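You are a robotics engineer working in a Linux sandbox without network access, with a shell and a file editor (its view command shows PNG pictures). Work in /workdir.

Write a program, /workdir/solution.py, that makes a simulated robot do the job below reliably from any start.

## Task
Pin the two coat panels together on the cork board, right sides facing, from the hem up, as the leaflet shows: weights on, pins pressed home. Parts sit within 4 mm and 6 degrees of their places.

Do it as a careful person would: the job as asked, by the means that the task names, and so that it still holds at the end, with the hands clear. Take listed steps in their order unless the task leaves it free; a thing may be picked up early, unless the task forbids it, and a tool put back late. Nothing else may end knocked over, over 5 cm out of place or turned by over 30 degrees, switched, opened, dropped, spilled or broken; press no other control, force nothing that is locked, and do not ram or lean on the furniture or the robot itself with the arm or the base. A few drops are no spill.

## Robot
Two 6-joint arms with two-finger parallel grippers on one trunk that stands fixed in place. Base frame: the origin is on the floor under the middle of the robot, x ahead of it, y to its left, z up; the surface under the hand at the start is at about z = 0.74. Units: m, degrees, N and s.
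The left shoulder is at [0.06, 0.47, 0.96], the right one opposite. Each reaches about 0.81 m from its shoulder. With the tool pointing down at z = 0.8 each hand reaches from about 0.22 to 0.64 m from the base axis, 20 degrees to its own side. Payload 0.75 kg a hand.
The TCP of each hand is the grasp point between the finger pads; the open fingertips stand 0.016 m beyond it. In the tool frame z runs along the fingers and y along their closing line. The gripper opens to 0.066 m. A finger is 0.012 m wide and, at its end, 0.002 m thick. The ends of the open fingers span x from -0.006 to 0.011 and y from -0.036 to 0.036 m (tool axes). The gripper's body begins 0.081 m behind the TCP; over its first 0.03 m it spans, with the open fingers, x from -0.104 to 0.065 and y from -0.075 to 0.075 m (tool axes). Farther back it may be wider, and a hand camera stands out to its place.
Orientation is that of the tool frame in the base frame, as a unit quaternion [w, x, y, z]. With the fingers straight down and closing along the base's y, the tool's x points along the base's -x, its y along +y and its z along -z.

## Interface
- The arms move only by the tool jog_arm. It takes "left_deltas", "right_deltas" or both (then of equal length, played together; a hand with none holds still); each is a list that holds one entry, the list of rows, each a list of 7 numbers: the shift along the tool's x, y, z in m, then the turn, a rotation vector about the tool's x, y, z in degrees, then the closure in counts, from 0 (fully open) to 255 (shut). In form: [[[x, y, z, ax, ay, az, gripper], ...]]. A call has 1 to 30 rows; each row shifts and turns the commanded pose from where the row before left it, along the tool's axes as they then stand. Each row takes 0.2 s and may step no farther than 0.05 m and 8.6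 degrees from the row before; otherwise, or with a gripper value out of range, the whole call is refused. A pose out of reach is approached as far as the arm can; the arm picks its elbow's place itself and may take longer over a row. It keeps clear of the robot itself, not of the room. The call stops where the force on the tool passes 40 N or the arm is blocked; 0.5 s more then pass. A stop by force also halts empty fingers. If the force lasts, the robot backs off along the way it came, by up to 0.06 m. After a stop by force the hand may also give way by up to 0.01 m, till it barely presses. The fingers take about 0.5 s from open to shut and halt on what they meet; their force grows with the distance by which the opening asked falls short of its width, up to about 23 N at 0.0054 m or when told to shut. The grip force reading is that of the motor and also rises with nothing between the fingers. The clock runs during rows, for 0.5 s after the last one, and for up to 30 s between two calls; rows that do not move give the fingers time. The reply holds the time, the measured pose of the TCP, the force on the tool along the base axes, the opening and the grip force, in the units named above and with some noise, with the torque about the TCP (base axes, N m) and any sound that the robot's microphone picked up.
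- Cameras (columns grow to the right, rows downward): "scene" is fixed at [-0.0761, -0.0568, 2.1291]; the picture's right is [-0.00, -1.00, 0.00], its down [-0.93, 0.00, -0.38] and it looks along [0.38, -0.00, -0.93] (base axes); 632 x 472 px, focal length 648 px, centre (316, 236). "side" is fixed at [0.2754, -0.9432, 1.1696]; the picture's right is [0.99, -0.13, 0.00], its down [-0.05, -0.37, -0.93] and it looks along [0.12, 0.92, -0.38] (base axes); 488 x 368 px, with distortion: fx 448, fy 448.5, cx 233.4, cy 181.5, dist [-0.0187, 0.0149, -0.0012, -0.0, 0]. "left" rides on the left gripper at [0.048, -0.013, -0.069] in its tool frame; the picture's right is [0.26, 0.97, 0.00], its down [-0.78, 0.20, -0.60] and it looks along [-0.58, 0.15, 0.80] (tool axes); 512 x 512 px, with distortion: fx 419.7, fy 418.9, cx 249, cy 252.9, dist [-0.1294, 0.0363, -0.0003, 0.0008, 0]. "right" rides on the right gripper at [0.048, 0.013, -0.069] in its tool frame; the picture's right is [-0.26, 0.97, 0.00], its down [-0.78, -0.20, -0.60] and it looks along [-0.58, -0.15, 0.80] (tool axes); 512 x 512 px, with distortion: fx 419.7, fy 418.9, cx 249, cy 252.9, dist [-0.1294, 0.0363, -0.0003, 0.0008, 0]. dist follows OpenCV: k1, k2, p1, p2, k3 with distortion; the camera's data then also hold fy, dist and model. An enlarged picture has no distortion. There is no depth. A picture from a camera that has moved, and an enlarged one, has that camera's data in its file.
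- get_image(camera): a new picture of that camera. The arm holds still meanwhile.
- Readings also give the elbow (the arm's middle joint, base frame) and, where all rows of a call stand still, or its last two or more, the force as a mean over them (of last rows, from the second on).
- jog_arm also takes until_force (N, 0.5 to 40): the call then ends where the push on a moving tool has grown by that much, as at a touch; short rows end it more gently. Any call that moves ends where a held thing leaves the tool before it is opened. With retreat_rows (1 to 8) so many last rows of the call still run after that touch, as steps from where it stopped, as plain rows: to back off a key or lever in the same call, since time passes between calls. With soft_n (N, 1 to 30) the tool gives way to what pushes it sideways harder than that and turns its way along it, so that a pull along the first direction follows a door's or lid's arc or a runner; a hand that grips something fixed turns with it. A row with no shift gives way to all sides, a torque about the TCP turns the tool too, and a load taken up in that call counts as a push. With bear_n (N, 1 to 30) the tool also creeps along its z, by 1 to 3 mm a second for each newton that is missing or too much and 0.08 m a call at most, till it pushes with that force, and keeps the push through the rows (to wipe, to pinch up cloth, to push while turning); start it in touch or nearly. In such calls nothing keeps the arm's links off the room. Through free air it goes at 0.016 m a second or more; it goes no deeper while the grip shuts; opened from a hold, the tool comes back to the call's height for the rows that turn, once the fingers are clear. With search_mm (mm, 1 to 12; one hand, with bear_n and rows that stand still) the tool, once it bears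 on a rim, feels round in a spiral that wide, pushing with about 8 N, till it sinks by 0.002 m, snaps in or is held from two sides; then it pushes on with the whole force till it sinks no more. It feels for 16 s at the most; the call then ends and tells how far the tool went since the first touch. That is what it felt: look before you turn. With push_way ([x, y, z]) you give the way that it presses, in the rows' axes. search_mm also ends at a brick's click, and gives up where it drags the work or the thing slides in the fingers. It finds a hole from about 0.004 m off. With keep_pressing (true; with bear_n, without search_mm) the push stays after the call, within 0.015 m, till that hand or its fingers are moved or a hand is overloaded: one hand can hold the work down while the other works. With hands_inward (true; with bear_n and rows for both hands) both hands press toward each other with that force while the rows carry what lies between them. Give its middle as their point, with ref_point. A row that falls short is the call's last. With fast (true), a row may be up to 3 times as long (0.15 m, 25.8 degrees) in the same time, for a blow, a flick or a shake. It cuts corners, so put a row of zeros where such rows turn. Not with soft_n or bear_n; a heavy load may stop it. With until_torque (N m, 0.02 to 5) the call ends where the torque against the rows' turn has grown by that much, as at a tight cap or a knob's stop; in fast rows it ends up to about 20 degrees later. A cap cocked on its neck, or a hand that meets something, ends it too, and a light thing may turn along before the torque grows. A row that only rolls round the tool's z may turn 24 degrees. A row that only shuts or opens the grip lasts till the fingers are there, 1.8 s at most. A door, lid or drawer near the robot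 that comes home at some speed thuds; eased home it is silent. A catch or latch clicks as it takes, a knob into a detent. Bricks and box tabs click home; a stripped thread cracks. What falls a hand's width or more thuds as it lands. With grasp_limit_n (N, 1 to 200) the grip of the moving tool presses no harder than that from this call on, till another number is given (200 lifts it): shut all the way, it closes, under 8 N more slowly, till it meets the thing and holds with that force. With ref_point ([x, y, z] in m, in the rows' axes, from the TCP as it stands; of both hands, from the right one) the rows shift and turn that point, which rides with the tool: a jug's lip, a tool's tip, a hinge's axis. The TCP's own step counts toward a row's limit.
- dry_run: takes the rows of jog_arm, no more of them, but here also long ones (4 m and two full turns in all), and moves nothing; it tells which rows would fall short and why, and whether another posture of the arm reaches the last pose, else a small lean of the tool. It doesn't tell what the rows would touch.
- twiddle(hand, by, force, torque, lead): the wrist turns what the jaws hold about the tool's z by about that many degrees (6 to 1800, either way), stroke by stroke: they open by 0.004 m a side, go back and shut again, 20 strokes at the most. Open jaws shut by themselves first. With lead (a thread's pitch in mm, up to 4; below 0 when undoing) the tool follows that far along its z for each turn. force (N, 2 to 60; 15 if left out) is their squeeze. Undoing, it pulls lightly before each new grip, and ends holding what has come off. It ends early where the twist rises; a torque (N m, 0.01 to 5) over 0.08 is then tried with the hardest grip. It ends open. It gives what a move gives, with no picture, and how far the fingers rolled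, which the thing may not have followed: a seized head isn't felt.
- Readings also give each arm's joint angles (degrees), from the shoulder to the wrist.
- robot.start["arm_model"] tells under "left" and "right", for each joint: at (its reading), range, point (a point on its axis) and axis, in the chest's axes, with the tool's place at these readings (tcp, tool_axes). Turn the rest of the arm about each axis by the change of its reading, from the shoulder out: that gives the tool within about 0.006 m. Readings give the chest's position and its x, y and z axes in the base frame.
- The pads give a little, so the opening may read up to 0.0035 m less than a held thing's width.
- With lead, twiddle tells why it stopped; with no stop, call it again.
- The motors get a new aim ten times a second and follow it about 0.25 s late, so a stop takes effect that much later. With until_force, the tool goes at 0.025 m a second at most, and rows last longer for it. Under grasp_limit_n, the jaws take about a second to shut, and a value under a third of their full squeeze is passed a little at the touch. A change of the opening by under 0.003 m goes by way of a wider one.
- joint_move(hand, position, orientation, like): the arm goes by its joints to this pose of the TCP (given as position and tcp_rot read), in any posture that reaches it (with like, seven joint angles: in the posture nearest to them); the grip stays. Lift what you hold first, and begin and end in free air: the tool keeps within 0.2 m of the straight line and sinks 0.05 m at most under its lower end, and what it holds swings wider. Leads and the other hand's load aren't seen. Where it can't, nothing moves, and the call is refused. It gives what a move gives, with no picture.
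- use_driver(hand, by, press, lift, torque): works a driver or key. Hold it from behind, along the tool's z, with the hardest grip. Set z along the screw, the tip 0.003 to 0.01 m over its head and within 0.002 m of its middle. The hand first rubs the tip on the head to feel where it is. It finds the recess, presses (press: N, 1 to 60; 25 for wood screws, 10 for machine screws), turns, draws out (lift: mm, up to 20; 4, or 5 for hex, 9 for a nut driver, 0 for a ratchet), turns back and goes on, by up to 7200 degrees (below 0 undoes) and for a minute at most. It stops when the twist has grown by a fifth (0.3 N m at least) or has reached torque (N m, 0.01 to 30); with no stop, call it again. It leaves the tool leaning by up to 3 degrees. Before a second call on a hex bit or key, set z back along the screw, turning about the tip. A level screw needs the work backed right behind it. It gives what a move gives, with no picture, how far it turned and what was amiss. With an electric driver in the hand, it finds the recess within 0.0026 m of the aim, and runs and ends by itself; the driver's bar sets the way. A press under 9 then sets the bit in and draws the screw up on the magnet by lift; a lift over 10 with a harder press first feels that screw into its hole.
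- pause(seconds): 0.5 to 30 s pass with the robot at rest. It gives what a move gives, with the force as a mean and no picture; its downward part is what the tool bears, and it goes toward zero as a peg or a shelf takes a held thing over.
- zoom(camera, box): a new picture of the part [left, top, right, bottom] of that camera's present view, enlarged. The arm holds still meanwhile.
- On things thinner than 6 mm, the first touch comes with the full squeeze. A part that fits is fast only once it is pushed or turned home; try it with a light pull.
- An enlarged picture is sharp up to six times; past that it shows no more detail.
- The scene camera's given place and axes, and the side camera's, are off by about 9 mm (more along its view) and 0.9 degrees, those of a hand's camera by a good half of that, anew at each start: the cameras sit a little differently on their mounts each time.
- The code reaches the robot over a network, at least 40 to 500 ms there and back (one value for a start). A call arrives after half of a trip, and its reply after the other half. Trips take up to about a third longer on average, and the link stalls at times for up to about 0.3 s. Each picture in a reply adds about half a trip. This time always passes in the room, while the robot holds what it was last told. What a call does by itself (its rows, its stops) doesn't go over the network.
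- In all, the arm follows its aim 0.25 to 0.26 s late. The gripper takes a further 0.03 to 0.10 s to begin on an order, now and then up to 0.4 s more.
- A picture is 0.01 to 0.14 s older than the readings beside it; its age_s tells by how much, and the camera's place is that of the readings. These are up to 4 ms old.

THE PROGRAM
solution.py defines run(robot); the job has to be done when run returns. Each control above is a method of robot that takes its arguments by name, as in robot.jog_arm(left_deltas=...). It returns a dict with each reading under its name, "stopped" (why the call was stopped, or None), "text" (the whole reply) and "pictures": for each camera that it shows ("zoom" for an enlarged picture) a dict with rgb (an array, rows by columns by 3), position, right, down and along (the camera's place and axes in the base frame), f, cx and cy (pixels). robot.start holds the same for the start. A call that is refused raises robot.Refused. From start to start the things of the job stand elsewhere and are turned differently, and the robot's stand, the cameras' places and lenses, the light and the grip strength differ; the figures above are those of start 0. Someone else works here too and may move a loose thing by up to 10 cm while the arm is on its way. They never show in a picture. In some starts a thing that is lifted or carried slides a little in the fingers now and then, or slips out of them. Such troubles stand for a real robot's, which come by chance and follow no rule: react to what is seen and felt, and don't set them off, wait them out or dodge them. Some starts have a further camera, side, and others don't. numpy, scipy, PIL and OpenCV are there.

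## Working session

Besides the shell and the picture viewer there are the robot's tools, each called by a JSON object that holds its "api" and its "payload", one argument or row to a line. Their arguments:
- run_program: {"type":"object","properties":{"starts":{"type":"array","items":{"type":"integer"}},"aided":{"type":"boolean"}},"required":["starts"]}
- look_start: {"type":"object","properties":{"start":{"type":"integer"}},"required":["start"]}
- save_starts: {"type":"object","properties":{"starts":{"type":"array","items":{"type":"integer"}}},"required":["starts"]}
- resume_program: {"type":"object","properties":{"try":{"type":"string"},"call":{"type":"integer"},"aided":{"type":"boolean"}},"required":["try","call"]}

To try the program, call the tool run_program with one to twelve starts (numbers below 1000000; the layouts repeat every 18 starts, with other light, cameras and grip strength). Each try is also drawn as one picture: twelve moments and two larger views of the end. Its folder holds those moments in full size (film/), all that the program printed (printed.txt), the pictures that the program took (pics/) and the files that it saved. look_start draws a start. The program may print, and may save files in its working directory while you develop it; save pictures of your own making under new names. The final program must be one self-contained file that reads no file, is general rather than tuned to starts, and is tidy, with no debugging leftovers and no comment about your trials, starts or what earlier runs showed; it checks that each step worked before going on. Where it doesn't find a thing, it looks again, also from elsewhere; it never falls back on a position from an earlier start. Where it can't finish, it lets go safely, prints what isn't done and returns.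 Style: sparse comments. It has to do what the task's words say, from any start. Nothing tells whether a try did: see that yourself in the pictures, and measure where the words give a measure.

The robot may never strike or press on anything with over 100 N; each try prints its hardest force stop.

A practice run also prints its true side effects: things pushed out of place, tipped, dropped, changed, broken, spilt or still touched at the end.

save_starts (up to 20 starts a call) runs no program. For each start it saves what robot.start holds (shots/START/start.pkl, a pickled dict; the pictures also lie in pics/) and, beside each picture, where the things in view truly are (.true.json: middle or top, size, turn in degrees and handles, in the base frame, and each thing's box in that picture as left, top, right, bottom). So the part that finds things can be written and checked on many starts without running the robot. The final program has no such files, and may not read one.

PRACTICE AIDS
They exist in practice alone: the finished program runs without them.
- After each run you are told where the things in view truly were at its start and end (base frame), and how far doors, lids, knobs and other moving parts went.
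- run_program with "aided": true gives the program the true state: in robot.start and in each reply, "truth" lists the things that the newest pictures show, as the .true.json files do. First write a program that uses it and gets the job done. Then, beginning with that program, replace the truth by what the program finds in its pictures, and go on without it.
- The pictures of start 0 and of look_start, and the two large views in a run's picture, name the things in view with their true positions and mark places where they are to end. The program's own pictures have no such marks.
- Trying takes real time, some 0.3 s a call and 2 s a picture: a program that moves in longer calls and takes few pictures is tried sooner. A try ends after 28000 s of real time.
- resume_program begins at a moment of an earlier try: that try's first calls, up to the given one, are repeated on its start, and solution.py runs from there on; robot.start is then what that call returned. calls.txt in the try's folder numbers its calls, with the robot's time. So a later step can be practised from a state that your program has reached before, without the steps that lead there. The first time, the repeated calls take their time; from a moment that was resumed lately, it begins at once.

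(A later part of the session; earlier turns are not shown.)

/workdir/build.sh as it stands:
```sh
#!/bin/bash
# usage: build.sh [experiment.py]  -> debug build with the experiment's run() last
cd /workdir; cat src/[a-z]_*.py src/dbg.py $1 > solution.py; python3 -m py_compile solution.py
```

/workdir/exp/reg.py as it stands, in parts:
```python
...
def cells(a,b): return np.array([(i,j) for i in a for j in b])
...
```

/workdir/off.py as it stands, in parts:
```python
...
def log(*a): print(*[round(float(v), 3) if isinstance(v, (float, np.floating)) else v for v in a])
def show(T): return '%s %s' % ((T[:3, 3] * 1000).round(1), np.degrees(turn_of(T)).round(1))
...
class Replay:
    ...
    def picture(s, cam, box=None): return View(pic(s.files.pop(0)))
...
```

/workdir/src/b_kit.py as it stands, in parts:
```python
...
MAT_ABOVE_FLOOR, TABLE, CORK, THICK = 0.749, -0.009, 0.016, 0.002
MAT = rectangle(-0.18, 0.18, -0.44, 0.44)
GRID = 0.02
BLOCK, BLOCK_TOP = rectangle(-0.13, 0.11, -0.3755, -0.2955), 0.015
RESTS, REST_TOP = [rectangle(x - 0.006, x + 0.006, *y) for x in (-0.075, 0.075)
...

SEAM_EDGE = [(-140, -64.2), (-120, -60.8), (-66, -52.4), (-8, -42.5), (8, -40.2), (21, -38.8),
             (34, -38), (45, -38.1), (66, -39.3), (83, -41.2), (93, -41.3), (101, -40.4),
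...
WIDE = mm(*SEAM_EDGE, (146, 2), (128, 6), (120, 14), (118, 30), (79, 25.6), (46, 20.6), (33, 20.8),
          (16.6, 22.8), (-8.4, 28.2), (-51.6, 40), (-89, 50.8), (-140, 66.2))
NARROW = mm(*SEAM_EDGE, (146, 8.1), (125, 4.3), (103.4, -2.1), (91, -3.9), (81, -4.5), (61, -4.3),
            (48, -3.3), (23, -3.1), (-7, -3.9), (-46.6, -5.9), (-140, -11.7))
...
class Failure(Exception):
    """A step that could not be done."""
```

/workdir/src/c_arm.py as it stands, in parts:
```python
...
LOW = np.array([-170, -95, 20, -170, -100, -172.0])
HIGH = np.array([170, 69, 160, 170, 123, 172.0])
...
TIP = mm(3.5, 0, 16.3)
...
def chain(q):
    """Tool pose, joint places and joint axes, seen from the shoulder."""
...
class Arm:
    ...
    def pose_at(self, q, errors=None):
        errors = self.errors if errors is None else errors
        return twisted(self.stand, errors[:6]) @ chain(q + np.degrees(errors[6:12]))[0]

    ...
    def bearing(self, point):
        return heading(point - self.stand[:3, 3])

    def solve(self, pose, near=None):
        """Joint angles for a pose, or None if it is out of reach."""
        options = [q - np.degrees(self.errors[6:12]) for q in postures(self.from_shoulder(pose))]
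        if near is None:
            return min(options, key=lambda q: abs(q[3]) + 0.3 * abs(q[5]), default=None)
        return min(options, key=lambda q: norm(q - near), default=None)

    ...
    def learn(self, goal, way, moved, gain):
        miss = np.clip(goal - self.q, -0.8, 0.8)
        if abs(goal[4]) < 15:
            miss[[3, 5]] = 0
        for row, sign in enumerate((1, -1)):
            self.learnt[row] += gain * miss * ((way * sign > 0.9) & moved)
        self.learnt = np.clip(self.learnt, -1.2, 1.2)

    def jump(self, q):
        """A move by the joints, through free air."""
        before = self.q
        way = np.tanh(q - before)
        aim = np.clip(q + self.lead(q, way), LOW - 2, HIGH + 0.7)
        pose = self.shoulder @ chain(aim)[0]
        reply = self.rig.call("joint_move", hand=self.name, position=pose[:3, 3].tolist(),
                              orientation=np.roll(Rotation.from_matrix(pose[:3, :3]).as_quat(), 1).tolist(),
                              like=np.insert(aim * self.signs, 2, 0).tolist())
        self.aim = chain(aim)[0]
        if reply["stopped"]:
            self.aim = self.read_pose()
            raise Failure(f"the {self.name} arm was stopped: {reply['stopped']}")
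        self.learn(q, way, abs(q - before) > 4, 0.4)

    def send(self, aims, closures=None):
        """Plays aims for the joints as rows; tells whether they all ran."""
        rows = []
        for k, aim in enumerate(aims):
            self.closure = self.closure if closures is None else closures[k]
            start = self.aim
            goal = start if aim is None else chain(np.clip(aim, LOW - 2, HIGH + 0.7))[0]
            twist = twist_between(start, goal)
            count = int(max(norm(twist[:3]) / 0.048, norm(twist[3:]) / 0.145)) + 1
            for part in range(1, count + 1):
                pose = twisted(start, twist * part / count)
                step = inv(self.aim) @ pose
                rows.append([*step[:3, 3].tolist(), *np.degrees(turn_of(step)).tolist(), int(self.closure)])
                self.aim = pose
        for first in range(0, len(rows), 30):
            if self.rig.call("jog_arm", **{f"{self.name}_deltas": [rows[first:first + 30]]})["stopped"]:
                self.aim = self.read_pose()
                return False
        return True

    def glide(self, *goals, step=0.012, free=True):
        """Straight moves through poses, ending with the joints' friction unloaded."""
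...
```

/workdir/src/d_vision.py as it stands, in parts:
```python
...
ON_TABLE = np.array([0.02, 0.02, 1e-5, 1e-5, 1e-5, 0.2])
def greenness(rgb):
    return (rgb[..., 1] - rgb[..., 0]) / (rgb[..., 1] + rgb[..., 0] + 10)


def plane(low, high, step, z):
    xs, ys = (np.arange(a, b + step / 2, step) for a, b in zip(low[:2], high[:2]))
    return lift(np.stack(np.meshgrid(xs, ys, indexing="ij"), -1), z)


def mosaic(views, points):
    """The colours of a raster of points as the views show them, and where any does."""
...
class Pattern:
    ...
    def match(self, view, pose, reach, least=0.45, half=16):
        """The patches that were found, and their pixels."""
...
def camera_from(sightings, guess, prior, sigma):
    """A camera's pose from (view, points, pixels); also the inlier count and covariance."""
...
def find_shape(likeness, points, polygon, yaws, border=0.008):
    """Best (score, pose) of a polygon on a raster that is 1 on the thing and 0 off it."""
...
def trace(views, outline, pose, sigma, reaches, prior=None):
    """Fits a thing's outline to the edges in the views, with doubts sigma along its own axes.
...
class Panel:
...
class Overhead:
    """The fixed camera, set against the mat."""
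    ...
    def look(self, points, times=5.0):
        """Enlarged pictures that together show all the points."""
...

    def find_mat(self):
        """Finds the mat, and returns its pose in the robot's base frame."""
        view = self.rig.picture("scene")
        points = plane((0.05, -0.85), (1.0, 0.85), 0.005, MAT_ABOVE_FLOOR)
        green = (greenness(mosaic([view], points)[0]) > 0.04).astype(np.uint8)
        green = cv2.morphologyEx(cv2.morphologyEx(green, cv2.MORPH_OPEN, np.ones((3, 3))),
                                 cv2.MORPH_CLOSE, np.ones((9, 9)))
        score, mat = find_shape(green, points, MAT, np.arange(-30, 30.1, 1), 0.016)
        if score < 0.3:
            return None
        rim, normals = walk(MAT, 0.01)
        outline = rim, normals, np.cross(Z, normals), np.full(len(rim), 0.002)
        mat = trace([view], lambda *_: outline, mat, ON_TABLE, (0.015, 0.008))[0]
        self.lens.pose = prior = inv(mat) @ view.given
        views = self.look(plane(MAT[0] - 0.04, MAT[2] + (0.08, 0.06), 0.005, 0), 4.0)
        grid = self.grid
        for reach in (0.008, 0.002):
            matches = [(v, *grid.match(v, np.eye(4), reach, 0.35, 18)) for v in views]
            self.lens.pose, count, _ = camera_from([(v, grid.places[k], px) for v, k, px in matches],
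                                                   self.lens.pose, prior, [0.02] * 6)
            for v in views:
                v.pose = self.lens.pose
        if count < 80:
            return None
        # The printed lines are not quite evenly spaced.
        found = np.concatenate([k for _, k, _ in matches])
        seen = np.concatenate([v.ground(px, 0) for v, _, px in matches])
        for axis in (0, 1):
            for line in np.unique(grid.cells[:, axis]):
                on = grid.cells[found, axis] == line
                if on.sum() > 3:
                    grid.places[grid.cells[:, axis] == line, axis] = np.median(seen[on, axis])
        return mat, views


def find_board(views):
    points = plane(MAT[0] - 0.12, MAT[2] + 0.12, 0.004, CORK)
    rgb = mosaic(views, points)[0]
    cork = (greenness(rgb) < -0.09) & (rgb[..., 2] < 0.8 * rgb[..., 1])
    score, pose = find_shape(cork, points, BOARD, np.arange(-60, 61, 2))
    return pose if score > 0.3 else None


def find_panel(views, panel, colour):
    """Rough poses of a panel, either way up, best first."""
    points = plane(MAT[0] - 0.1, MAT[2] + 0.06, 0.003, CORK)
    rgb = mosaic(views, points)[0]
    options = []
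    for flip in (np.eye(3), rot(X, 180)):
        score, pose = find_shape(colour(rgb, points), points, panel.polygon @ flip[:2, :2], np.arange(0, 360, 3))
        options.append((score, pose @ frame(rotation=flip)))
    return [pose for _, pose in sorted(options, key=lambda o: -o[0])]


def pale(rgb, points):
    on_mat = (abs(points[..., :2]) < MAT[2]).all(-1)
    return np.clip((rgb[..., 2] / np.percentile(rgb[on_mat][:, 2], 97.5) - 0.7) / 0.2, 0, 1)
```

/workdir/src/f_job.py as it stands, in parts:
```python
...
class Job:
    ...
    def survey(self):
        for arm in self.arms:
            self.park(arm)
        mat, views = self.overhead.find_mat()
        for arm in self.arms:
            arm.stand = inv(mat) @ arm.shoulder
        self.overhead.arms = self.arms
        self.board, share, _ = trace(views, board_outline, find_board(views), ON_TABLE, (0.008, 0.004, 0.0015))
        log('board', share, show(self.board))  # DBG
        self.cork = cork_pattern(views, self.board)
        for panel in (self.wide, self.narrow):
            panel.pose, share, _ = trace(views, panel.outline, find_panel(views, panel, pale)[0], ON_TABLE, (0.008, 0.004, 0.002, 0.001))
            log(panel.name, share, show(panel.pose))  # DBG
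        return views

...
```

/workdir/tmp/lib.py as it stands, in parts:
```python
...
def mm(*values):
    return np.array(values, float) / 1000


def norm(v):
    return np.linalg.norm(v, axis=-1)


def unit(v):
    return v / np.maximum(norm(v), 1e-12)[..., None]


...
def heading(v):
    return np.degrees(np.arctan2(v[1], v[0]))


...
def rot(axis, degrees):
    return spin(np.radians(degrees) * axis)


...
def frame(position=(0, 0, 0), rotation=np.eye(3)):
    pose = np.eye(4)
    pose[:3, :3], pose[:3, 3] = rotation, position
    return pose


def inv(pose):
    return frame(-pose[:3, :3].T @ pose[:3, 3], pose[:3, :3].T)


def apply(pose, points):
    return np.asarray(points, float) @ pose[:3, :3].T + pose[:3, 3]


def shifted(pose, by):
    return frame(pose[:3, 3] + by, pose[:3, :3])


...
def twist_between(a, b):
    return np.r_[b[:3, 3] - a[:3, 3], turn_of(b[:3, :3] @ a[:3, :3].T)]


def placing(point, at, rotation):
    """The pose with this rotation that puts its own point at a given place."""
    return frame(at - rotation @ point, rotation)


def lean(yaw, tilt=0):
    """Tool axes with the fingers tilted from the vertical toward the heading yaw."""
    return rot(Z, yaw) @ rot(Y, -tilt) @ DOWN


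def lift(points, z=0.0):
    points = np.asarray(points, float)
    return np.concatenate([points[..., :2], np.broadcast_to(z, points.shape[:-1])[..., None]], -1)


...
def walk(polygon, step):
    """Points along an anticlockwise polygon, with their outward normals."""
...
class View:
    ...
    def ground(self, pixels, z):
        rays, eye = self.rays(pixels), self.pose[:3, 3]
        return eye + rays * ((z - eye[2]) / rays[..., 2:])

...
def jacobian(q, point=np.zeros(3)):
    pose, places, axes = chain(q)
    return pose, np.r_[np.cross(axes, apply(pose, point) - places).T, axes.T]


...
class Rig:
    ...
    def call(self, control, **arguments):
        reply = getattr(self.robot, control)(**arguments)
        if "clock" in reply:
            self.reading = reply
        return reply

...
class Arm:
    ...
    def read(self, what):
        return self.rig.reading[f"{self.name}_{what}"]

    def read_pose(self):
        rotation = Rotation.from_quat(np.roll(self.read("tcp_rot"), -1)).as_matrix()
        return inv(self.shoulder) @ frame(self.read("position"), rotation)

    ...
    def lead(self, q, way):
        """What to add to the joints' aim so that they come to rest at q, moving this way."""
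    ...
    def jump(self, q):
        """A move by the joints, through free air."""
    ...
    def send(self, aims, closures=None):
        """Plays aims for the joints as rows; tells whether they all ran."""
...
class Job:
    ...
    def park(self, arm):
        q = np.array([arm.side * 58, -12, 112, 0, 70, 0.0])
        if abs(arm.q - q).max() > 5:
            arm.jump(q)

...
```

```bash
cd /workdir && python3 - <<'E'
p='src/d_vision.py'; s=open(p).read()
a=s.index('    def find_mat(self):'); b=s.index('def find_board(views):')
s=s[:a]+'''    def find_mat(self):
        """Sets the camera against the mat; returns the mat's pose in the base frame and close views."""
        view = self.rig.picture("scene")
        points = plane((0.05, -0.85), (1.0, 0.85), 0.005, MAT_ABOVE_FLOOR)
        green = (greenness(mosaic([view], points)[0]) > 0.04).astype(np.uint8)
        green = cv2.morphologyEx(cv2.morphologyEx(green, cv2.MORPH_OPEN, np.ones((3, 3))),
                                 cv2.MORPH_CLOSE, np.ones((9, 9)))
        score, mat = find_shape(green, points, MAT, np.arange(-30, 30.1, 1), 0.016)
        if score < 0.3:
            raise Failure("the mat is not in sight")
        rim, normals = walk(MAT, 0.008)
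        outline = rim, -normals, np.cross(Z, normals), np.full(len(rim), 0.002)
        view.soft = np.dstack([100 * np.clip(greenness(view.soft) / 0.08, 0, 1)] * 3)
        sloping = trace([view], lambda *_: outline, mat, [0.02] * 6, (0.02, 0.01, 0.006))[0]
        self.lens.pose = prior = inv(sloping) @ view.given
        views, grid = self.look(plane(*WORK_AREA, 0.005, 0), 4.0), self.grid
        for reach in (0.008, 0.004, 0.002):
            matches = [(v, *grid.match(v, np.eye(4), reach, 0.35, 18)) for v in views]
            self.lens.pose, count, _ = camera_from([(v, grid.places[k], px) for v, k, px in matches],
                                                   self.lens.pose, prior, [0.02] * 6)
            for v in views:
                v.pose = self.lens.pose
        found = np.concatenate([k for _, k, _ in matches])
        log('mat', count, len(found), show(inv(prior) @ self.lens.pose))  # DBG
        if count < max(80, 0.75 * len(found)):
            raise Failure("the mat's grid is not clear")
        # The printed lines are not quite evenly spaced.
        off = np.concatenate([v.ground(px, 0) for v, _, px in matches]) - grid.places[found]
        for axis in (0, 1):
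            for line in np.unique(grid.cells[:, axis]):
                on = (grid.cells[found, axis] == line) & (norm(off) < 0.001)
                if on.sum() > 2:
                    grid.places[grid.cells[:, axis] == line, axis] += np.median(off[on, axis])
        mat = view.given @ inv(self.lens.pose)
        return frame(lift(mat[:3, 3], MAT_ABOVE_FLOOR), rot(Z, heading(mat[:, 0]))), views


'''+s[b:]
a=s.index('def find_panel('); b=s.index('def pale(')
s=s[:a]+'''def find_panel(views, panel, colour):
    """Rough poses of a panel, either way up, best first."""
    coarse = plane(*WORK_AREA, 0.003, CORK)
    rgb = mosaic(views, coarse)[0]
    white = np.percentile(rgb[(abs(coarse[..., :2]) < MAT[2]).all(-1)], 97.5, axis=0)
    options = []
    for flip in (np.eye(3), rot(X, 180)):
        cloth = np.maximum(panel.polygon, (HEM_BAND, -1)) @ flip[:2, :2]
        pose = find_shape(colour(rgb / white), coarse, cloth, np.arange(0, 360, 3))[1]
        corners = apply(pose, lift(cloth))
        fine = plane(corners.min(0) - 0.03, corners.max(0) + 0.03, 0.001, CORK)
        score, pose = find_shape(colour(mosaic(views, fine)[0] / white), fine, cloth,
                                 heading(pose[:, 0]) + np.arange(-3, 3.1, 0.5), 0.004)
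        options.append((score, pose @ frame(rotation=flip)))
    return [pose for _, pose in sorted(options, key=lambda o: -o[0])]


def pale(rgb):
    return np.clip((rgb[..., 2] - 0.6) / 0.25, 0, 1)
'''
open(p,'w').write(s)
p='src/b_kit.py'; s=open(p).read()
s=s.replace("GRID = 0.02\n","WORK_AREA = MAT[0] - 0.05, MAT[2] + (0.08, 0.06)\nGRID = 0.02\n")
s=s.replace("SEAM_EDGE = [","HEM_BAND = -0.132\nSEAM_EDGE = [")
open(p,'w').write(s)
p='src/f_job.py'; s=open(p).read()
s=s.replace("ON_TABLE, (0.008, 0.004, 0.002, 0.001))","ON_TABLE, (0.003, 0.0015, 0.001))")
open(p,'w').write(s)
E
cat > tmp/t1.py <<'E'
exec(open('/workdir/off.py').read())
for run in sorted(glob.glob('runs/008*')) + ['runs/007_start1']:
    rig = Replay(run); o = Overhead(rig); print(run)
    o.look = lambda *a: [o.picture() for f in list(rig.files) if 'zoom' in f]
    mat, views = o.find_mat()
    b, share, _ = trace(views, board_outline, find_board(views), ON_TABLE, (0.008, 0.004, 0.0015)); out = [show(mat), share, show(b)]
    for panel in (Panel("w", WIDE, 0), Panel("n", NARROW, 1)):
        panel.pose, share, _ = trace(views, panel.outline, find_panel(views, panel, pale)[0], ON_TABLE, (0.003, 0.0015, 0.001))
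        out += [share, show(panel.pose)]
    log(*out)
    pickle.dump((views, mat, b), open('tmp/sv_%s.pkl' % run.split('start')[1], 'wb'))
E
python3 tmp/t1.py
```

```text
runs/008_start18
mat 381 406 [-1.4 -2.7  1.9] [-0.1  0.1 -0. ]
[438.5 -33.8 749. ] [ 0.   0.  -0.6] 0.996 [-0.1 -0.1 16. ] [ 0.  0. -0.] 0.832 [  0.3 215.   16. ] [0. 0. 0.] 0.974 [   0.1 -216.5   16. ] [-180.   -0.    0.]
runs/008_start19
mat 403 411 [  1.4 -14.7   3.5] [-0.6 -0.   0.1]
[556.4  47.9 749. ] [ 0.   0.  -0.1] 0.985 [ 0.  -0.1 16. ] [ 0. -0. -0.] 0.846 [ -0.1 214.9  16. ] [ 0. -0. -0.] 0.879 [  -0.2 -216.6   16. ] [-180.   -0.   -0.]
runs/008_start20
mat 393 402 [-16.3  -3.8   8.7] [-0.2  0.7 -0.2]
[427.8  24.3 749. ] [ 0.   0.  -0.5] 0.994 [-0.1 -0.1 16. ] [ 0. -0.  0.] 0.87 [  0.2 214.8  16. ] [ 0.  0. -0.] 1.0 [   0.2 -216.7   16. ] [-180.   -0.   -0.]
runs/008_start21
mat 390 398 [ 10.1 -12.3   4.2] [-0.6 -0.5  0.1]
[551.6 -11.1 749. ] [ 0.   0.  -1.2] 0.989 [ 0. -0. 16.] [ 0. -0. -0.] 0.883 [ -0.1 214.9  16. ] [ 0. -0. -0.] 0.965 [  -0.3 -216.5   16. ] [180.   -0.1   0. ]
runs/008_start22
mat 335 365 [-12.7  -5.4   5. ] [-0.3  0.6 -0.1]
[441.8 -33.8 749. ] [ 0.   0.  -0.4] 0.993 [ 0.  -0.2 16. ] [ 0. -0. -0.] 0.886 [ -0.1 215.   16. ] [ 0.  0. -0.] 0.866 [  -0.1 -216.3   16. ] [180.  -0.   0.]
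runs/008_start23
mat 354 371 [  7.1 -17.7   5.4] [-0.9 -0.3  0.1]
[548.5  14.2 749. ] [ 0.   0.  -0.5] 0.992 [ 0. -0. 16.] [ 0. -0. -0.] 0.891 [ -0.  214.9  16. ] [ 0. -0. -0.] 0.967 [  -0.1 -216.5   16. ] [180.  -0.   0.]
runs/008_start24
mat 397 409 [-9.8 -0.9  7.2] [-0.1  0.4 -0.1]
[488.4 -20.6 749. ] [ 0.   0.  -0.1] 0.979 [-0.1 -0.1 16. ] [ 0. -0.  0.] 0.877 [  0.2 214.8  16. ] [ 0.  0. -0.] 0.994 [   0.2 -216.6   16. ] [-180.   -0.   -0.]
runs/008_start25
mat 370 394 [  8.  -10.8   7.4] [-0.6 -0.4  0.1]
[470.   53.5 749. ] [0.  0.  0.4] 0.986 [-0.1 -0.1 16. ] [-0.  0.  0.] 0.914 [  0.3 215.   16. ] [ 0.  0. -0.] 0.823 [   0.2 -216.5   16. ] [180.   0.  -0.]
runs/008_start26
mat 407 414 [ 11.8 -12.7   7.1] [-0.7 -0.6  0.2]
[494.4 -11.6 749. ] [ 0.  0. -1.] 0.977 [ 0.1 -0.  16. ] [ 0.  -0.  -0.1] 0.833 [ -0.1 214.8  16. ] [ 0. -0.  0.] 0.904 [  -0.3 -216.6   16. ] [-180.   -0.   -0.]
runs/007_start1
mat 650 669 [-7.3 -3.5  3.7] [-0.2  0.3 -0.1]
[529.4  60.9 749. ] [0.  0.  0.1] 0.996 [-0.  -0.1 16. ] [ 0. -0. -0.] 0.807 [ -0.  214.9  16. ] [ 0.   0.  -0.1] 0.823 [  -0.1 -216.4   16. ] [180.   -0.1   0. ]
```

```bash
cd /workdir && cat > exp/e3.py <<'E'
def run(robot):
    job = Job(robot); a = job.right
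    q0 = np.array([30, 40, 70, 0, 20, 0.])
    for j in (0, 1, 2, 4):
        q = q0.copy(); q[j] -= 5; a.jump(q)
        base = q0 + a.lead(q0, 0); base[j] += 1.0
        a.send([base] * 3); a.send([base] * 3)
        J = jacobian(q0)[1][:3, j] * np.pi / 180
        p0 = a.read_pose()[:3, 3]; out = []
        for k in list(range(16)) + [15, 15, 15]:
            aim = base.copy(); aim[j] += 0.025 * k
            a.send([aim] * 2); d = a.read_pose()[:3, 3] - p0
            out.append((d @ J / (J @ J), norm(d - J * (d @ J) / (J @ J)) * 1000, np.dot(a.read('force'), unit(J))))
        log(j, 'mm/deg', norm(J) * 1000); log(np.array(out).T)
        p0 = a.read_pose()[:3, 3]; out = []
        st = (0.05, 0.3, 0.12, 0, 0.06)[j]
        for k in range(14):
            aim[j] -= st
            a.send([aim] * 2); d = a.read_pose()[:3, 3] - p0
            out.append((-st * (k + 1), d @ J / (J @ J), np.dot(a.read('force'), unit(J))))
        log(np.array(out).T)
E
./build.sh exp/e3.py
```

```text
(no output)
```

{"api": "run_program", "payload": {
  "starts": [0]
}}

```text
start 0: the program ran to its end; ended at 183 s after 144 calls; force stops 0; side effects: none; picture: runs/009_start0/film.png
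truly, at the start (base frame, m): trial side panel middle [0.443, 0.176, 0.764], turned -90.0 degrees; trial front panel middle [0.443, -0.229, 0.764], turned 90.0 degrees; brass cloth weight middle [0.392, 0.411, 0.762], turned 128.0 degrees; brass cloth weight middle [0.496, 0.348, 0.765], turned -176.0 degrees; push pin middle [0.33, -0.353, 0.768], turned -90.0 degrees; push pin middle [0.297, -0.408, 0.754], turned -176.0 degrees; push pin middle [0.36, -0.314, 0.754], turned 72.0 degrees; push pin middle [0.381, -0.463, 0.754], turned 99.0 degrees; push pin middle [0.415, -0.324, 0.754], turned 121.0 degrees; push pin middle [0.498, -0.461, 0.754], turned -70.0 degrees; push pin middle [0.501, -0.312, 0.754], turned 114.0 degrees; push pin middle [0.537, -0.436, 0.754], turned 64.0 degrees; push pin middle [0.584, -0.38, 0.754], turned 54.0 degrees; pinning board middle [0.44, -0.04, 0.761], turned -90.0 degrees; seam kit board middle [0.44, -0.04, 0.752], turned -90.0 degrees
truly, at the end (base frame, m): trial side panel middle [0.443, 0.176, 0.764], turned -90.0 degrees; trial front panel middle [0.443, -0.229, 0.764], turned 90.0 degrees; brass cloth weight middle [0.392, 0.411, 0.762], turned 128.0 degrees; brass cloth weight middle [0.496, 0.348, 0.765], turned -176.0 degrees; push pin middle [0.33, -0.353, 0.768], turned -90.0 degrees; push pin middle [0.297, -0.408, 0.754], turned -176.0 degrees; push pin middle [0.36, -0.314, 0.754], turned 72.0 degrees; push pin middle [0.381, -0.463, 0.754], turned 99.0 degrees; push pin middle [0.415, -0.324, 0.754], turned 121.0 degrees; push pin middle [0.498, -0.461, 0.754], turned -70.0 degrees; push pin middle [0.501, -0.312, 0.754], turned 114.0 degrees; push pin middle [0.537, -0.436, 0.754], turned 64.0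 degrees; push pin middle [0.584, -0.38, 0.754], turned 54.0 degrees; seam leaflet middle [0.8, 0.038, 0.873], turned -79.0 degrees; seam kit board middle [0.44, -0.04, 0.752], turned -90.0 degrees; pinning board middle [0.44, -0.04, 0.761], turned -90.0 degrees
```

```bash
cd /workdir && cat $(ls -d runs/* | tail -1)/log.txt
```

```text
[22 23/1] 0 mm/deg 11.753
[22 23/1] [[ 0.01  0.01  0.12  0.12  0.2   0.21  0.23  0.23  0.26  0.26  0.28  0.29  0.38  0.4   0.4   0.42  0.43  0.41  0.41]
 [ 0.57  0.99  1.28  1.39  1.44  1.55  1.74  1.85  2.06  1.94  1.82  1.72  1.51  1.41  1.3   1.3   1.3   1.52  1.61]
 [-0.17 -0.1  -1.22  0.36 -1.   -0.04 -0.86 -0.21  0.74  0.07 -0.35 -0.1  -0.6  -0.01 -0.72 -0.64 -0.46  0.12  0.61]]
[36 38/1] [[-0.05 -0.1  -0.15 -0.2  -0.25 -0.3  -0.35 -0.4  -0.45 -0.5  -0.55 -0.6  -0.65 -0.7 ]
 [ 0.01  0.01  0.04  0.03  0.02 -0.02 -0.06 -0.07 -0.16 -0.16 -0.25 -0.32 -0.32 -0.35]
 [-0.    0.18  0.26  0.63  0.45  0.13  0.61  0.97  0.49  0.02  0.2   0.25  0.95  1.18]]
[58 69/1] 1 mm/deg 11.773
[58 69/1] [[ 0.02  0.03  0.01  0.04  0.07  0.1   0.13  0.15  0.24  0.24  0.25  0.25  0.27  0.3   0.31  0.37  0.38  0.39  0.4 ]
 [ 0.11  0.5   0.6   0.63  0.7   0.46  0.38  0.51  0.06  0.05  0.18  0.27  0.37  0.48  0.49  0.64  0.74  0.86  0.97]
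 [-1.66 -1.51 -2.14 -1.66 -1.82 -3.1  -1.75 -3.17  0.15 -0.06  0.48 -0.55 -0.41 -0.11 -1.37 -0.74  0.62 -0.07 -1.42]]
[72 86/1] [[-0.3  -0.6  -0.9  -1.2  -1.5  -1.8  -2.1  -2.4  -2.7  -3.   -3.3  -3.6  -3.9  -4.2 ]
 [ 0.05  0.08  0.04 -0.04 -0.02 -0.03 -0.08 -0.09 -0.17 -0.4  -0.8  -1.29 -1.43 -1.64]
 [ 0.58 -0.6   0.41 -0.52  2.1   1.01  0.46  3.26  1.71  4.18  2.2  -0.05  2.97  3.3 ]]
[94 110/1] 2 mm/deg 8.593
[94 110/1] [[ 0.05  0.33  0.37  0.52  0.55  0.58  0.65  0.72  0.75  0.79  0.84  0.87  0.88  0.92  0.93  1.3   1.32  1.31  1.31]
 [ 0.13  0.35  0.48  1.01  1.04  0.96  0.87  0.87  0.91  0.83  0.93  0.88  0.95  0.68  0.69  0.7   0.78  0.81  0.9 ]
 [-2.68 -4.26 -2.66 -3.11 -2.01 -1.77 -2.01 -3.91 -3.4  -3.28 -1.82 -3.32 -3.6  -3.31 -4.12 -4.21 -1.85 -2.09 -1.11]]
[108 126/1] [[-0.12 -0.24 -0.36 -0.48 -0.6  -0.72 -0.84 -0.96 -1.08 -1.2  -1.32 -1.44 -1.56 -1.68]
 [-0.01 -0.04 -0.02 -0.04 -0.24 -0.41 -0.46 -0.77 -0.82 -1.14 -1.39 -1.42 -1.42 -1.59]
 [ 0.16  1.21  4.34  2.99  4.93  0.14  2.79  4.07  4.12  4.4   3.29  2.    4.58  4.77]]
[130 153/1] 4 mm/deg 3.485
[130 153/1] [[-0.04 -0.1  -0.1  -0.05 -0.03  0.01  0.06  0.1   0.16  0.21  0.23  0.24  0.29  0.31  0.33  0.35  0.38  0.38  0.38]
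 [ 0.05  0.12  0.12  0.17  0.14  0.09  0.15  0.13  0.13  0.13  0.17  0.18  0.13  0.16  0.21  0.2   0.16  0.16  0.16]
 [ 1.24  2.38 -0.77 -1.27 -0.66 -1.59 -3.17 -2.32 -2.41 -1.37 -2.02 -3.37 -1.79 -2.06 -0.35 -1.2  -1.1  -0.38 -1.3 ]]
[144 170/1] [[-0.06 -0.12 -0.18 -0.24 -0.3  -0.36 -0.42 -0.48 -0.54 -0.6  -0.66 -0.72 -0.78 -0.84]
 [ 0.02  0.02  0.   -0.04 -0.08 -0.14 -0.26 -0.35 -0.4  -0.31 -0.45 -1.11 -1.04 -0.97]
 [-0.86 -0.52  1.73  0.98  1.66  4.49  3.91  2.22  2.84  5.23  4.11 -4.26 -3.12 -2.94]]
```

```bash
cd /workdir && cat > exp/e3.py <<'E'
def run(robot):
    job = Job(robot); a = job.right
    q0 = np.array([30, 40, 70, 0, 40, 0.])
    def st(tag, aim):
        tau = -jacobian(a.q)[1].T @ np.r_[a.read('force'), a.read('wrist_torque')]
        log(tag, 'aim', (aim - q0)[[0,1,2,4]], 'q', (a.q - q0), 'tau', tau[[0,1,2,4]])
    a.jump(q0 - 5); base = q0 + a.lead(q0, 0)
    a.send([base] * 3); st('first', base)
    for k in range(3): job.rig.call('pause', seconds=3); st('pause', base)
    for k in range(3): a.send([base] * 12); st('still', base)
    aim = base.copy()
    for k in range(12):
        aim[2] += .05; a.send([aim] * 5); st('elbow', aim)
    for k in range(8):
        aim[0] += .05; a.send([aim] * 5); st('waist', aim)
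    for k in range(10):
        aim[1] -= .3; a.send([aim] * 5); st('shoul', aim)
    for k in range(3): job.rig.call('pause', seconds=3); st('pause', aim)
E
./build.sh exp/e3.py
```

```text
(no output)
```

{"api": "run_program", "payload": {
  "starts": [0]
}}

```text
start 0: the program ran to its end; ended at 92 s after 41 calls; force stops 0; side effects: none; picture: runs/010_start0/film.png
truly, at the start (base frame, m): trial side panel middle [0.443, 0.176, 0.764], turned -90.0 degrees; trial front panel middle [0.443, -0.229, 0.764], turned 90.0 degrees; brass cloth weight middle [0.392, 0.411, 0.762], turned 128.0 degrees; brass cloth weight middle [0.496, 0.348, 0.765], turned -176.0 degrees; push pin middle [0.33, -0.353, 0.768], turned -90.0 degrees; push pin middle [0.297, -0.408, 0.754], turned -176.0 degrees; push pin middle [0.36, -0.314, 0.754], turned 72.0 degrees; push pin middle [0.381, -0.463, 0.754], turned 99.0 degrees; push pin middle [0.415, -0.324, 0.754], turned 121.0 degrees; push pin middle [0.498, -0.461, 0.754], turned -70.0 degrees; push pin middle [0.501, -0.312, 0.754], turned 114.0 degrees; push pin middle [0.537, -0.436, 0.754], turned 64.0 degrees; push pin middle [0.584, -0.38, 0.754], turned 54.0 degrees; pinning board middle [0.44, -0.04, 0.761], turned -90.0 degrees; seam kit board middle [0.44, -0.04, 0.752], turned -90.0 degrees
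truly, at the end (base frame, m): trial side panel middle [0.443, 0.176, 0.764], turned -90.0 degrees; trial front panel middle [0.443, -0.229, 0.764], turned 90.0 degrees; brass cloth weight middle [0.392, 0.411, 0.762], turned 128.0 degrees; brass cloth weight middle [0.496, 0.348, 0.765], turned -176.0 degrees; push pin middle [0.33, -0.353, 0.768], turned -90.0 degrees; push pin middle [0.297, -0.408, 0.754], turned -176.0 degrees; push pin middle [0.36, -0.314, 0.754], turned 72.0 degrees; push pin middle [0.381, -0.463, 0.754], turned 99.0 degrees; push pin middle [0.415, -0.324, 0.754], turned 121.0 degrees; push pin middle [0.498, -0.461, 0.754], turned -70.0 degrees; push pin middle [0.501, -0.312, 0.754], turned 114.0 degrees; push pin middle [0.537, -0.436, 0.754], turned 64.0 degrees; push pin middle [0.584, -0.38, 0.754], turned 54.0 degrees; seam kit board middle [0.44, -0.04, 0.752], turned -90.0 degrees; pinning board middle [0.44, -0.04, 0.761], turned -90.0 degrees; seam leaflet middle [0.8, 0.038, 0.873], turned -79.0 degrees
```

```bash
cd /workdir && cat $(ls -d runs/* | tail -1)/log.txt
```

```text
[2 3/0] first aim [-0.01 -1.71 -0.23 -0.32] q [-0.27 -0.99 -0.98 -0.05 -0.24 -0.33] tau [-0.2   1.87  1.61  0.74]
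[3 6/0] pause aim [-0.01 -1.71 -0.23 -0.32] q [-0.23 -0.93 -0.81 -0.1  -0.23 -0.36] tau [-0.17  1.12  0.71  0.27]
[4 9/0] pause aim [-0.01 -1.71 -0.23 -0.32] q [-0.21 -0.9  -0.71 -0.07 -0.19 -0.34] tau [-0.23  0.62  0.04 -0.08]
[5 11/0] pause aim [-0.01 -1.71 -0.23 -0.32] q [-0.19 -0.82 -0.67 -0.   -0.12 -0.36] tau [0.18 1.32 0.8  0.25]
[6 14/0] still aim [-0.01 -1.71 -0.23 -0.32] q [-0.18 -0.77 -0.59  0.03 -0.1  -0.35] tau [0.07 1.13 0.53 0.11]
[7 16/0] still aim [-0.01 -1.71 -0.23 -0.32] q [-0.18 -0.73 -0.59  0.03 -0.09 -0.34] tau [-0.12  0.15 -0.36 -0.27]
[8 18/0] still aim [-0.01 -1.71 -0.23 -0.32] q [-0.17 -0.7  -0.53  0.04 -0.12 -0.34] tau [-0.31  0.27 -0.22 -0.22]
[9 19/0] elbow aim [-0.01 -1.71 -0.18 -0.32] q [-0.15 -0.69 -0.47  0.02 -0.12 -0.28] tau [0.46 1.26 1.6  0.71]
[10 21/0] elbow aim [-0.01 -1.71 -0.13 -0.32] q [-0.13 -0.63 -0.51  0.02  0.25 -0.25] tau [ 0.01 -0.38 -1.11 -0.58]
[11 22/0] elbow aim [-0.01 -1.71 -0.08 -0.32] q [-0.13 -0.62 -0.45  0.02  0.2  -0.24] tau [-0.13  0.82  0.87  0.36]
[12 24/0] elbow aim [-0.01 -1.71 -0.03 -0.32] q [-0.1  -0.64 -0.35  0.03  0.2  -0.23] tau [0.56 0.92 1.11 0.53]
[13 25/0] elbow aim [-0.01 -1.71  0.02 -0.32] q [-0.11 -0.58 -0.3   0.04  0.17 -0.24] tau [0.17 0.94 1.52 0.74]
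[14 27/0] elbow aim [-0.01 -1.71  0.07 -0.32] q [-0.08 -0.62 -0.15  0.04  0.15 -0.23] tau [0.24 0.97 0.92 0.3 ]
[15 28/0] elbow aim [-0.01 -1.71  0.12 -0.32] q [-0.09 -0.57  0.05  0.06 -0.02 -0.22] tau [0.2  0.96 1.38 0.6 ]
[16 30/0] elbow aim [-0.01 -1.71  0.17 -0.32] q [-0.06 -0.58  0.38  0.03 -0.24 -0.2 ] tau [-0.49  1.82  2.17  0.93]
[17 31/0] elbow aim [-0.01 -1.71  0.22 -0.32] q [-0.05 -0.58  0.44  0.06 -0.26 -0.26] tau [-0.5   0.82  1.55  0.76]
[18 32/0] elbow aim [-0.01 -1.71  0.27 -0.32] q [-0.06 -0.6   0.58  0.06 -0.34 -0.26] tau [-0.03  0.49  1.34  0.69]
[19 34/1] elbow aim [-0.01 -1.71  0.32 -0.32] q [-0.05 -0.59  0.66  0.03 -0.45 -0.2 ] tau [-0.19  1.56  2.23  1.02]
[20 36/1] elbow aim [-0.01 -1.71  0.37 -0.32] q [-0.03 -0.62  0.79  0.03 -0.53 -0.19] tau [-0.31  0.68  1.55  0.8 ]
[21 37/1] waist aim [ 0.04 -1.71  0.37 -0.32] q [-0.02 -0.61  0.84 -0.01 -0.52 -0.18] tau [-0.34  0.97  1.46  0.67]
[22 39/1] waist aim [ 0.09 -1.71  0.37 -0.32] q [-0.01 -0.57  0.8   0.03 -0.56 -0.07] tau [0.07 0.64 0.97 0.42]
[23 40/1] waist aim [ 0.14 -1.71  0.37 -0.32] q [ 0.   -0.57  0.84  0.05 -0.55 -0.07] tau [-0.25  0.52  0.87  0.4 ]
[24 42/1] waist aim [ 0.19 -1.71  0.37 -0.32] q [ 0.02 -0.56  0.87  0.   -0.53 -0.04] tau [0.41 0.79 1.21 0.57]
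[25 43/1] waist aim [ 0.24 -1.71  0.37 -0.32] q [ 0.04 -0.6   0.98 -0.02 -0.6   0.02] tau [0.41 1.01 1.45 0.68]
[26 45/1] waist aim [ 0.29 -1.71  0.37 -0.32] q [ 0.14 -0.59  1.05 -0.06 -0.61  0.13] tau [0.23 0.5  0.58 0.21]
[27 46/1] waist aim [ 0.34 -1.71  0.37 -0.32] q [ 0.18 -0.59  1.06 -0.1  -0.62  0.17] tau [ 0.36 -0.13  0.19  0.1 ]
[28 48/1] waist aim [ 0.39 -1.71  0.37 -0.32] q [ 0.3  -0.59  1.08 -0.2  -0.66  0.36] tau [ 0.59 -0.38  0.01  0.05]
[29 50/1] shoul aim [ 0.39 -2.01  0.37 -0.32] q [ 0.3  -0.6   1.07  0.23 -0.63 -0.25] tau [-0.43 -0.57 -0.46 -0.07]
[30 51/1] shoul aim [ 0.39 -2.31  0.37 -0.32] q [ 0.31 -0.61  0.93  0.1  -0.09 -0.27] tau [-0.12 -0.91 -1.51 -0.78]
[31 52/1] shoul aim [ 0.39 -2.61  0.37 -0.32] q [ 0.31 -0.62  0.91  0.1  -0.46 -0.27] tau [-0.3  -0.59  0.31  0.32]
[32 53/1] shoul aim [ 0.39 -2.91  0.37 -0.32] q [ 0.33 -0.67  0.91  0.11 -0.34 -0.26] tau [-0.09 -0.6  -0.07  0.22]
[33 54/1] shoul aim [ 0.39 -3.21  0.37 -0.32] q [ 0.33 -0.71  0.88  0.11 -0.22 -0.26] tau [ 0.16 -1.58 -0.92 -0.13]
[34 56/1] shoul aim [ 0.39 -3.51  0.37 -0.32] q [ 0.33 -0.78  0.78  0.22 -0.31 -0.25] tau [-0.49 -0.96  0.9   0.94]
[35 57/1] shoul aim [ 0.39 -3.81  0.37 -0.32] q [ 0.36 -0.84  0.75  0.24  0.04 -0.28] tau [-0.09 -2.1  -1.02 -0.04]
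[36 58/1] shoul aim [ 0.39 -4.11  0.37 -0.32] q [ 0.34 -1.3   0.8   0.26 -0.26 -0.27] tau [ 0.03 -0.54  1.79  1.33]
[37 60/1] shoul aim [ 0.39 -4.41  0.37 -0.32] q [ 0.33 -1.58  0.86  0.23 -0.17 -0.32] tau [-0.32 -0.79  0.98  1.01]
[38 61/1] shoul aim [ 0.39 -4.71  0.37 -0.32] q [ 0.35 -1.75  0.79  0.36 -0.1  -0.23] tau [ 0.09 -1.03  0.64  0.74]
[39 63/1] pause aim [ 0.39 -4.71  0.37 -0.32] q [ 0.35 -1.92  0.81  0.32 -0.14 -0.24] tau [-0.09 -1.85 -0.07  0.45]
[40 66/1] pause aim [ 0.39 -4.71  0.37 -0.32] q [ 0.33 -1.99  0.76  0.31 -0.16 -0.25] tau [-0.14 -1.33  0.07  0.42]
[41 68/1] pause aim [ 0.39 -4.71  0.37 -0.32] q [ 0.31 -2.12  0.82  0.41 -0.17 -0.29] tau [ 0.19 -0.81  1.07  0.96]
```

```bash
cd /workdir && cat > exp/e3.py <<'E'
def run(robot):
    job = Job(robot); a = job.right; np.set_printoptions(linewidth=400)
    q0 = np.array([0, 30, 80, 0, 70, 0.])
    def jog(*rows): job.rig.call('jog_arm', right_deltas=[[list(map(float, r)) + [0] for r in rows]])
    a.jump(q0 - 1)
    jog([0, 0, 0, 0, 0, 2]); out = []
    for k in range(24): jog([0, 0, 0, 0, 0, .1]); out.append(a.q[5])
    log('roll .1', np.array(out) - out[0]); out = []
    for k in range(16): jog([0, 0, 0, 0, 0, .04]); out.append(a.q[5])
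    log('roll .04', np.array(out) - out[0])
    a.jump(q0); job.rig.call('pause', seconds=10)
    jog([0, .004, 0, 0, 0, 0]); out = []
    for k in range(24): jog([0, .0002, 0, 0, 0, 0]); out.append(a.read('position'))
    log('y .2', (np.array(out) - out[0]).T[1] * 1000); out = []
    for k in range(24): jog([0, -.002, 0, 0, 0, 0], [0, .0022, 0, 0, 0, 0]); out.append(a.read('position'))
    log('y .2 back', (np.array(out) - out[0]).T[1] * 1000); out = []
    P = np.array(a.read('position')) + (0, .004, .008); R = a.read('tcp_rot')
    for k in range(20):
        job.rig.call('joint_move', hand='right', position=(P + Y * .0002 * k).tolist(), orientation=R); out.append(a.read('position'))
    log('y .2 jm', (np.array(out) - out[0]).T[1] * 1000)
E
./build.sh exp/e3.py
```

```text
(no output)
```

{"api": "run_program", "payload": {
  "starts": [0]
}}

```text
start 0: the program ran to its end; ended at 134 s after 113 calls; force stops 0; side effects: none; picture: runs/011_start0/film.png
truly, at the start (base frame, m): trial side panel middle [0.443, 0.176, 0.764], turned -90.0 degrees; trial front panel middle [0.443, -0.229, 0.764], turned 90.0 degrees; brass cloth weight middle [0.392, 0.411, 0.762], turned 128.0 degrees; brass cloth weight middle [0.496, 0.348, 0.765], turned -176.0 degrees; push pin middle [0.33, -0.353, 0.768], turned -90.0 degrees; push pin middle [0.297, -0.408, 0.754], turned -176.0 degrees; push pin middle [0.36, -0.314, 0.754], turned 72.0 degrees; push pin middle [0.381, -0.463, 0.754], turned 99.0 degrees; push pin middle [0.415, -0.324, 0.754], turned 121.0 degrees; push pin middle [0.498, -0.461, 0.754], turned -70.0 degrees; push pin middle [0.501, -0.312, 0.754], turned 114.0 degrees; push pin middle [0.537, -0.436, 0.754], turned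 64.0 degrees; push pin middle [0.584, -0.38, 0.754], turned 54.0 degrees; pinning board middle [0.44, -0.04, 0.761], turned -90.0 degrees; seam kit board middle [0.44, -0.04, 0.752], turned -90.0 degrees
truly, at the end (base frame, m): trial side panel middle [0.443, 0.176, 0.764], turned -90.0 degrees; trial front panel middle [0.443, -0.229, 0.764], turned 90.0 degrees; brass cloth weight middle [0.392, 0.411, 0.762], turned 128.0 degrees; brass cloth weight middle [0.496, 0.348, 0.765], turned -176.0 degrees; push pin middle [0.33, -0.353, 0.768], turned -90.0 degrees; push pin middle [0.297, -0.408, 0.754], turned -176.0 degrees; push pin middle [0.36, -0.314, 0.754], turned 72.0 degrees; push pin middle [0.381, -0.463, 0.754], turned 99.0 degrees; push pin middle [0.415, -0.324, 0.754], turned 121.0 degrees; push pin middle [0.498, -0.461, 0.754], turned -70.0 degrees; push pin middle [0.501, -0.312, 0.754], turned 114.0 degrees; push pin middle [0.537, -0.436, 0.754], turned 64.0 degrees; push pin middle [0.584, -0.38, 0.754], turned 54.0 degrees; pinning board middle [0.44, -0.04, 0.761], turned -90.0 degrees; seam kit board middle [0.44, -0.04, 0.752], turned -90.0 degrees
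```

```bash
cd /workdir && cat $(ls -d runs/* | tail -1)/log.txt; tail -3 $(ls -d runs/* | tail -1)/calls.txt
```

```text
[26 26/1] roll .1 [ 0.   -0.01  0.15  0.14  0.15  0.45  0.56  0.56  0.82  0.82  0.86  1.01  1.01  1.12  1.47  1.47  1.47  1.79  1.79  1.79  1.78  1.99  2.15  2.15]
[42 42/1] roll .04 [0.   0.11 0.11 0.1  0.1  0.1  0.12 0.12 0.12 0.12 0.55 0.55 0.54 0.54 0.54 0.54]
[69 70/1] y .2 [0.  0.1 0.2 0.7 0.8 1.4 1.5 1.6 1.6 2.2 2.2 2.6 3.3 3.7 3.8 3.9 4.  4.1 4.1 4.2 4.6 5.3 5.4 5.5]
[93 92/1] y .2 back [0.  0.4 0.7 0.7 0.7 0.8 1.1 1.3 1.4 1.5 1.5 2.2 3.  3.  3.  3.  3.1 3.1 3.2 3.2 3.3 3.4 3.8 3.9]
[113 111/1] y .2 jm [0.  0.1 0.2 0.3 0.6 0.7 1.1 1.1 1.2 1.5 1.6 1.6 2.  2.3 2.4 2.5 2.8 2.9 3.  3.3]
111 131.4 s joint_move
112 132.4 s joint_move
113 133.5 s joint_move
```

```bash
cd /workdir && python3 - <<'E'
p='src/c_arm.py'; s=open(p).read()
a=s.index('    def jump(self, q):'); b=s.index('    def send(')
s=s[:a]+'''    def drive(self, q, way):
        aim = np.clip(q + self.lead(q, way), LOW - 2, HIGH + 0.7)
        pose = self.shoulder @ chain(aim)[0]
        reply = self.rig.call("joint_move", hand=self.name, position=pose[:3, 3].tolist(),
                              orientation=np.roll(Rotation.from_matrix(pose[:3, :3]).as_quat(), 1).tolist(),
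                              like=np.insert(aim * self.signs, 2, 0).tolist())
        self.aim = chain(aim)[0]
        if reply["stopped"]:
            self.aim = self.read_pose()
            raise Failure(f"the {self.name} arm was stopped: {reply['stopped']}")

    def jump(self, q):
        """A move by the joints, through free air."""
        before = self.q
        way = np.tanh(q - before)
        self.drive(q, way)
        self.learn(q, way, abs(q - before) > 4, 0.4)

    def rest(self):
        """Unloads the joints' friction, so that the arm does not creep on."""
        self.drive(self.q, 0)

    def nudge(self, goal, point=TIP, least=0.0002):
        """A small correction in free air that stirs as few joints as it can."""
        q, pose = self.q, self.pose
        weights = np.array([1, 1, 1, 0.03, 0.03, 0.03])
        error = np.r_[apply(goal, point) - apply(pose, point), twist_between(pose, goal)[3:]] * weights
        j = np.array([twist_between(pose @ frame(point), self.pose_at(q + 0.01 * e) @ frame(point))
                      for e in np.eye(6)]).T * 100 * weights[:, None]
        options = []
        for subset in range(64):
            used = (subset >> np.arange(6)) % 2
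            step = np.linalg.solve((j * used).T @ (j * used) + 2e-8 * np.eye(6), (j * used).T @ error)
            options.append((norm(j @ step - error) ** 2 + used @ (least * norm(j.T) / 0.01) ** 2, step))
        step = min(options, key=lambda o: o[0])[1]
        self.drive(q + step, np.sign(step))
        log('     step', step, 'did', self.q - q) if VERBOSE else 0  # DBG
        self.learn(q + step, np.sign(step), True, 0.7)

'''+s[b:]
open(p,'w').write(s)
E
echo "VERBOSE = False" >> src/dbg.py
cat > exp/e3.py <<'E'
VERBOSE = True
def run(robot):
    job = Job(robot); a = job.right; a.stand = inv(frame((.44, -.04, .749))) @ a.shoulder; job.park(job.left)
    def st(t, goal): log(t, ((apply(a.pose, TIP) - apply(goal, TIP)) * 1000).round(1), np.degrees(twist_between(goal, a.pose)[3:]).round(1))
    for P, tilt in ((mm(-100, -300, 90), -38), (mm(-120, -50, 90), 52), (mm(150, 30, 90), 52)):
        goal = placing(TIP, P, lean(a.bearing(P) + (90 if tilt < 0 else 0), tilt))
        a.jump(a.solve(shifted(goal, Z * .03))); a.glide(goal); st('glide', goal)
        for k in range(4): a.nudge(goal); st('nudge', goal)
        a.rest(); st('rest', goal); job.rig.call('pause', seconds=3); st('pause', goal)
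        for k in range(3):
            goal = shifted(goal, -Z * .002); a.nudge(goal); st('down', goal)
        log(a.learnt.ravel())
E
./build.sh exp/e3.py
```

```text
(no output)
```

{"api": "run_program", "payload": {
  "starts": [0]
}}

```text
start 0: the program ran to its end; ended at 54 s after 34 calls; force stops 0; side effects: none; picture: runs/012_start0/film.png
truly, at the start (base frame, m): trial side panel middle [0.443, 0.176, 0.764], turned -90.0 degrees; trial front panel middle [0.443, -0.229, 0.764], turned 90.0 degrees; brass cloth weight middle [0.392, 0.411, 0.762], turned 128.0 degrees; brass cloth weight middle [0.496, 0.348, 0.765], turned -176.0 degrees; push pin middle [0.33, -0.353, 0.768], turned -90.0 degrees; push pin middle [0.297, -0.408, 0.754], turned -176.0 degrees; push pin middle [0.36, -0.314, 0.754], turned 72.0 degrees; push pin middle [0.381, -0.463, 0.754], turned 99.0 degrees; push pin middle [0.415, -0.324, 0.754], turned 121.0 degrees; push pin middle [0.498, -0.461, 0.754], turned -70.0 degrees; push pin middle [0.501, -0.312, 0.754], turned 114.0 degrees; push pin middle [0.537, -0.436, 0.754], turned 64.0 degrees; push pin middle [0.584, -0.38, 0.754], turned 54.0 degrees; pinning board middle [0.44, -0.04, 0.761], turned -90.0 degrees; seam kit board middle [0.44, -0.04, 0.752], turned -90.0 degrees
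truly, at the end (base frame, m): trial side panel middle [0.443, 0.176, 0.764], turned -90.0 degrees; trial front panel middle [0.443, -0.229, 0.764], turned 90.0 degrees; brass cloth weight middle [0.392, 0.411, 0.762], turned 128.0 degrees; brass cloth weight middle [0.496, 0.348, 0.765], turned -176.0 degrees; push pin middle [0.33, -0.353, 0.768], turned -90.0 degrees; push pin middle [0.297, -0.408, 0.754], turned -176.0 degrees; push pin middle [0.36, -0.314, 0.754], turned 72.0 degrees; push pin middle [0.381, -0.463, 0.754], turned 99.0 degrees; push pin middle [0.415, -0.324, 0.754], turned 121.0 degrees; push pin middle [0.498, -0.461, 0.754], turned -70.0 degrees; push pin middle [0.501, -0.312, 0.754], turned 114.0 degrees; push pin middle [0.537, -0.436, 0.754], turned 64.0 degrees; push pin middle [0.584, -0.38, 0.754], turned 54.0 degrees; pinning board middle [0.44, -0.04, 0.761], turned -90.0 degrees; seam kit board middle [0.44, -0.04, 0.752], turned -90.0 degrees; seam leaflet middle [0.8, 0.038, 0.873], turned -79.0 degrees
```

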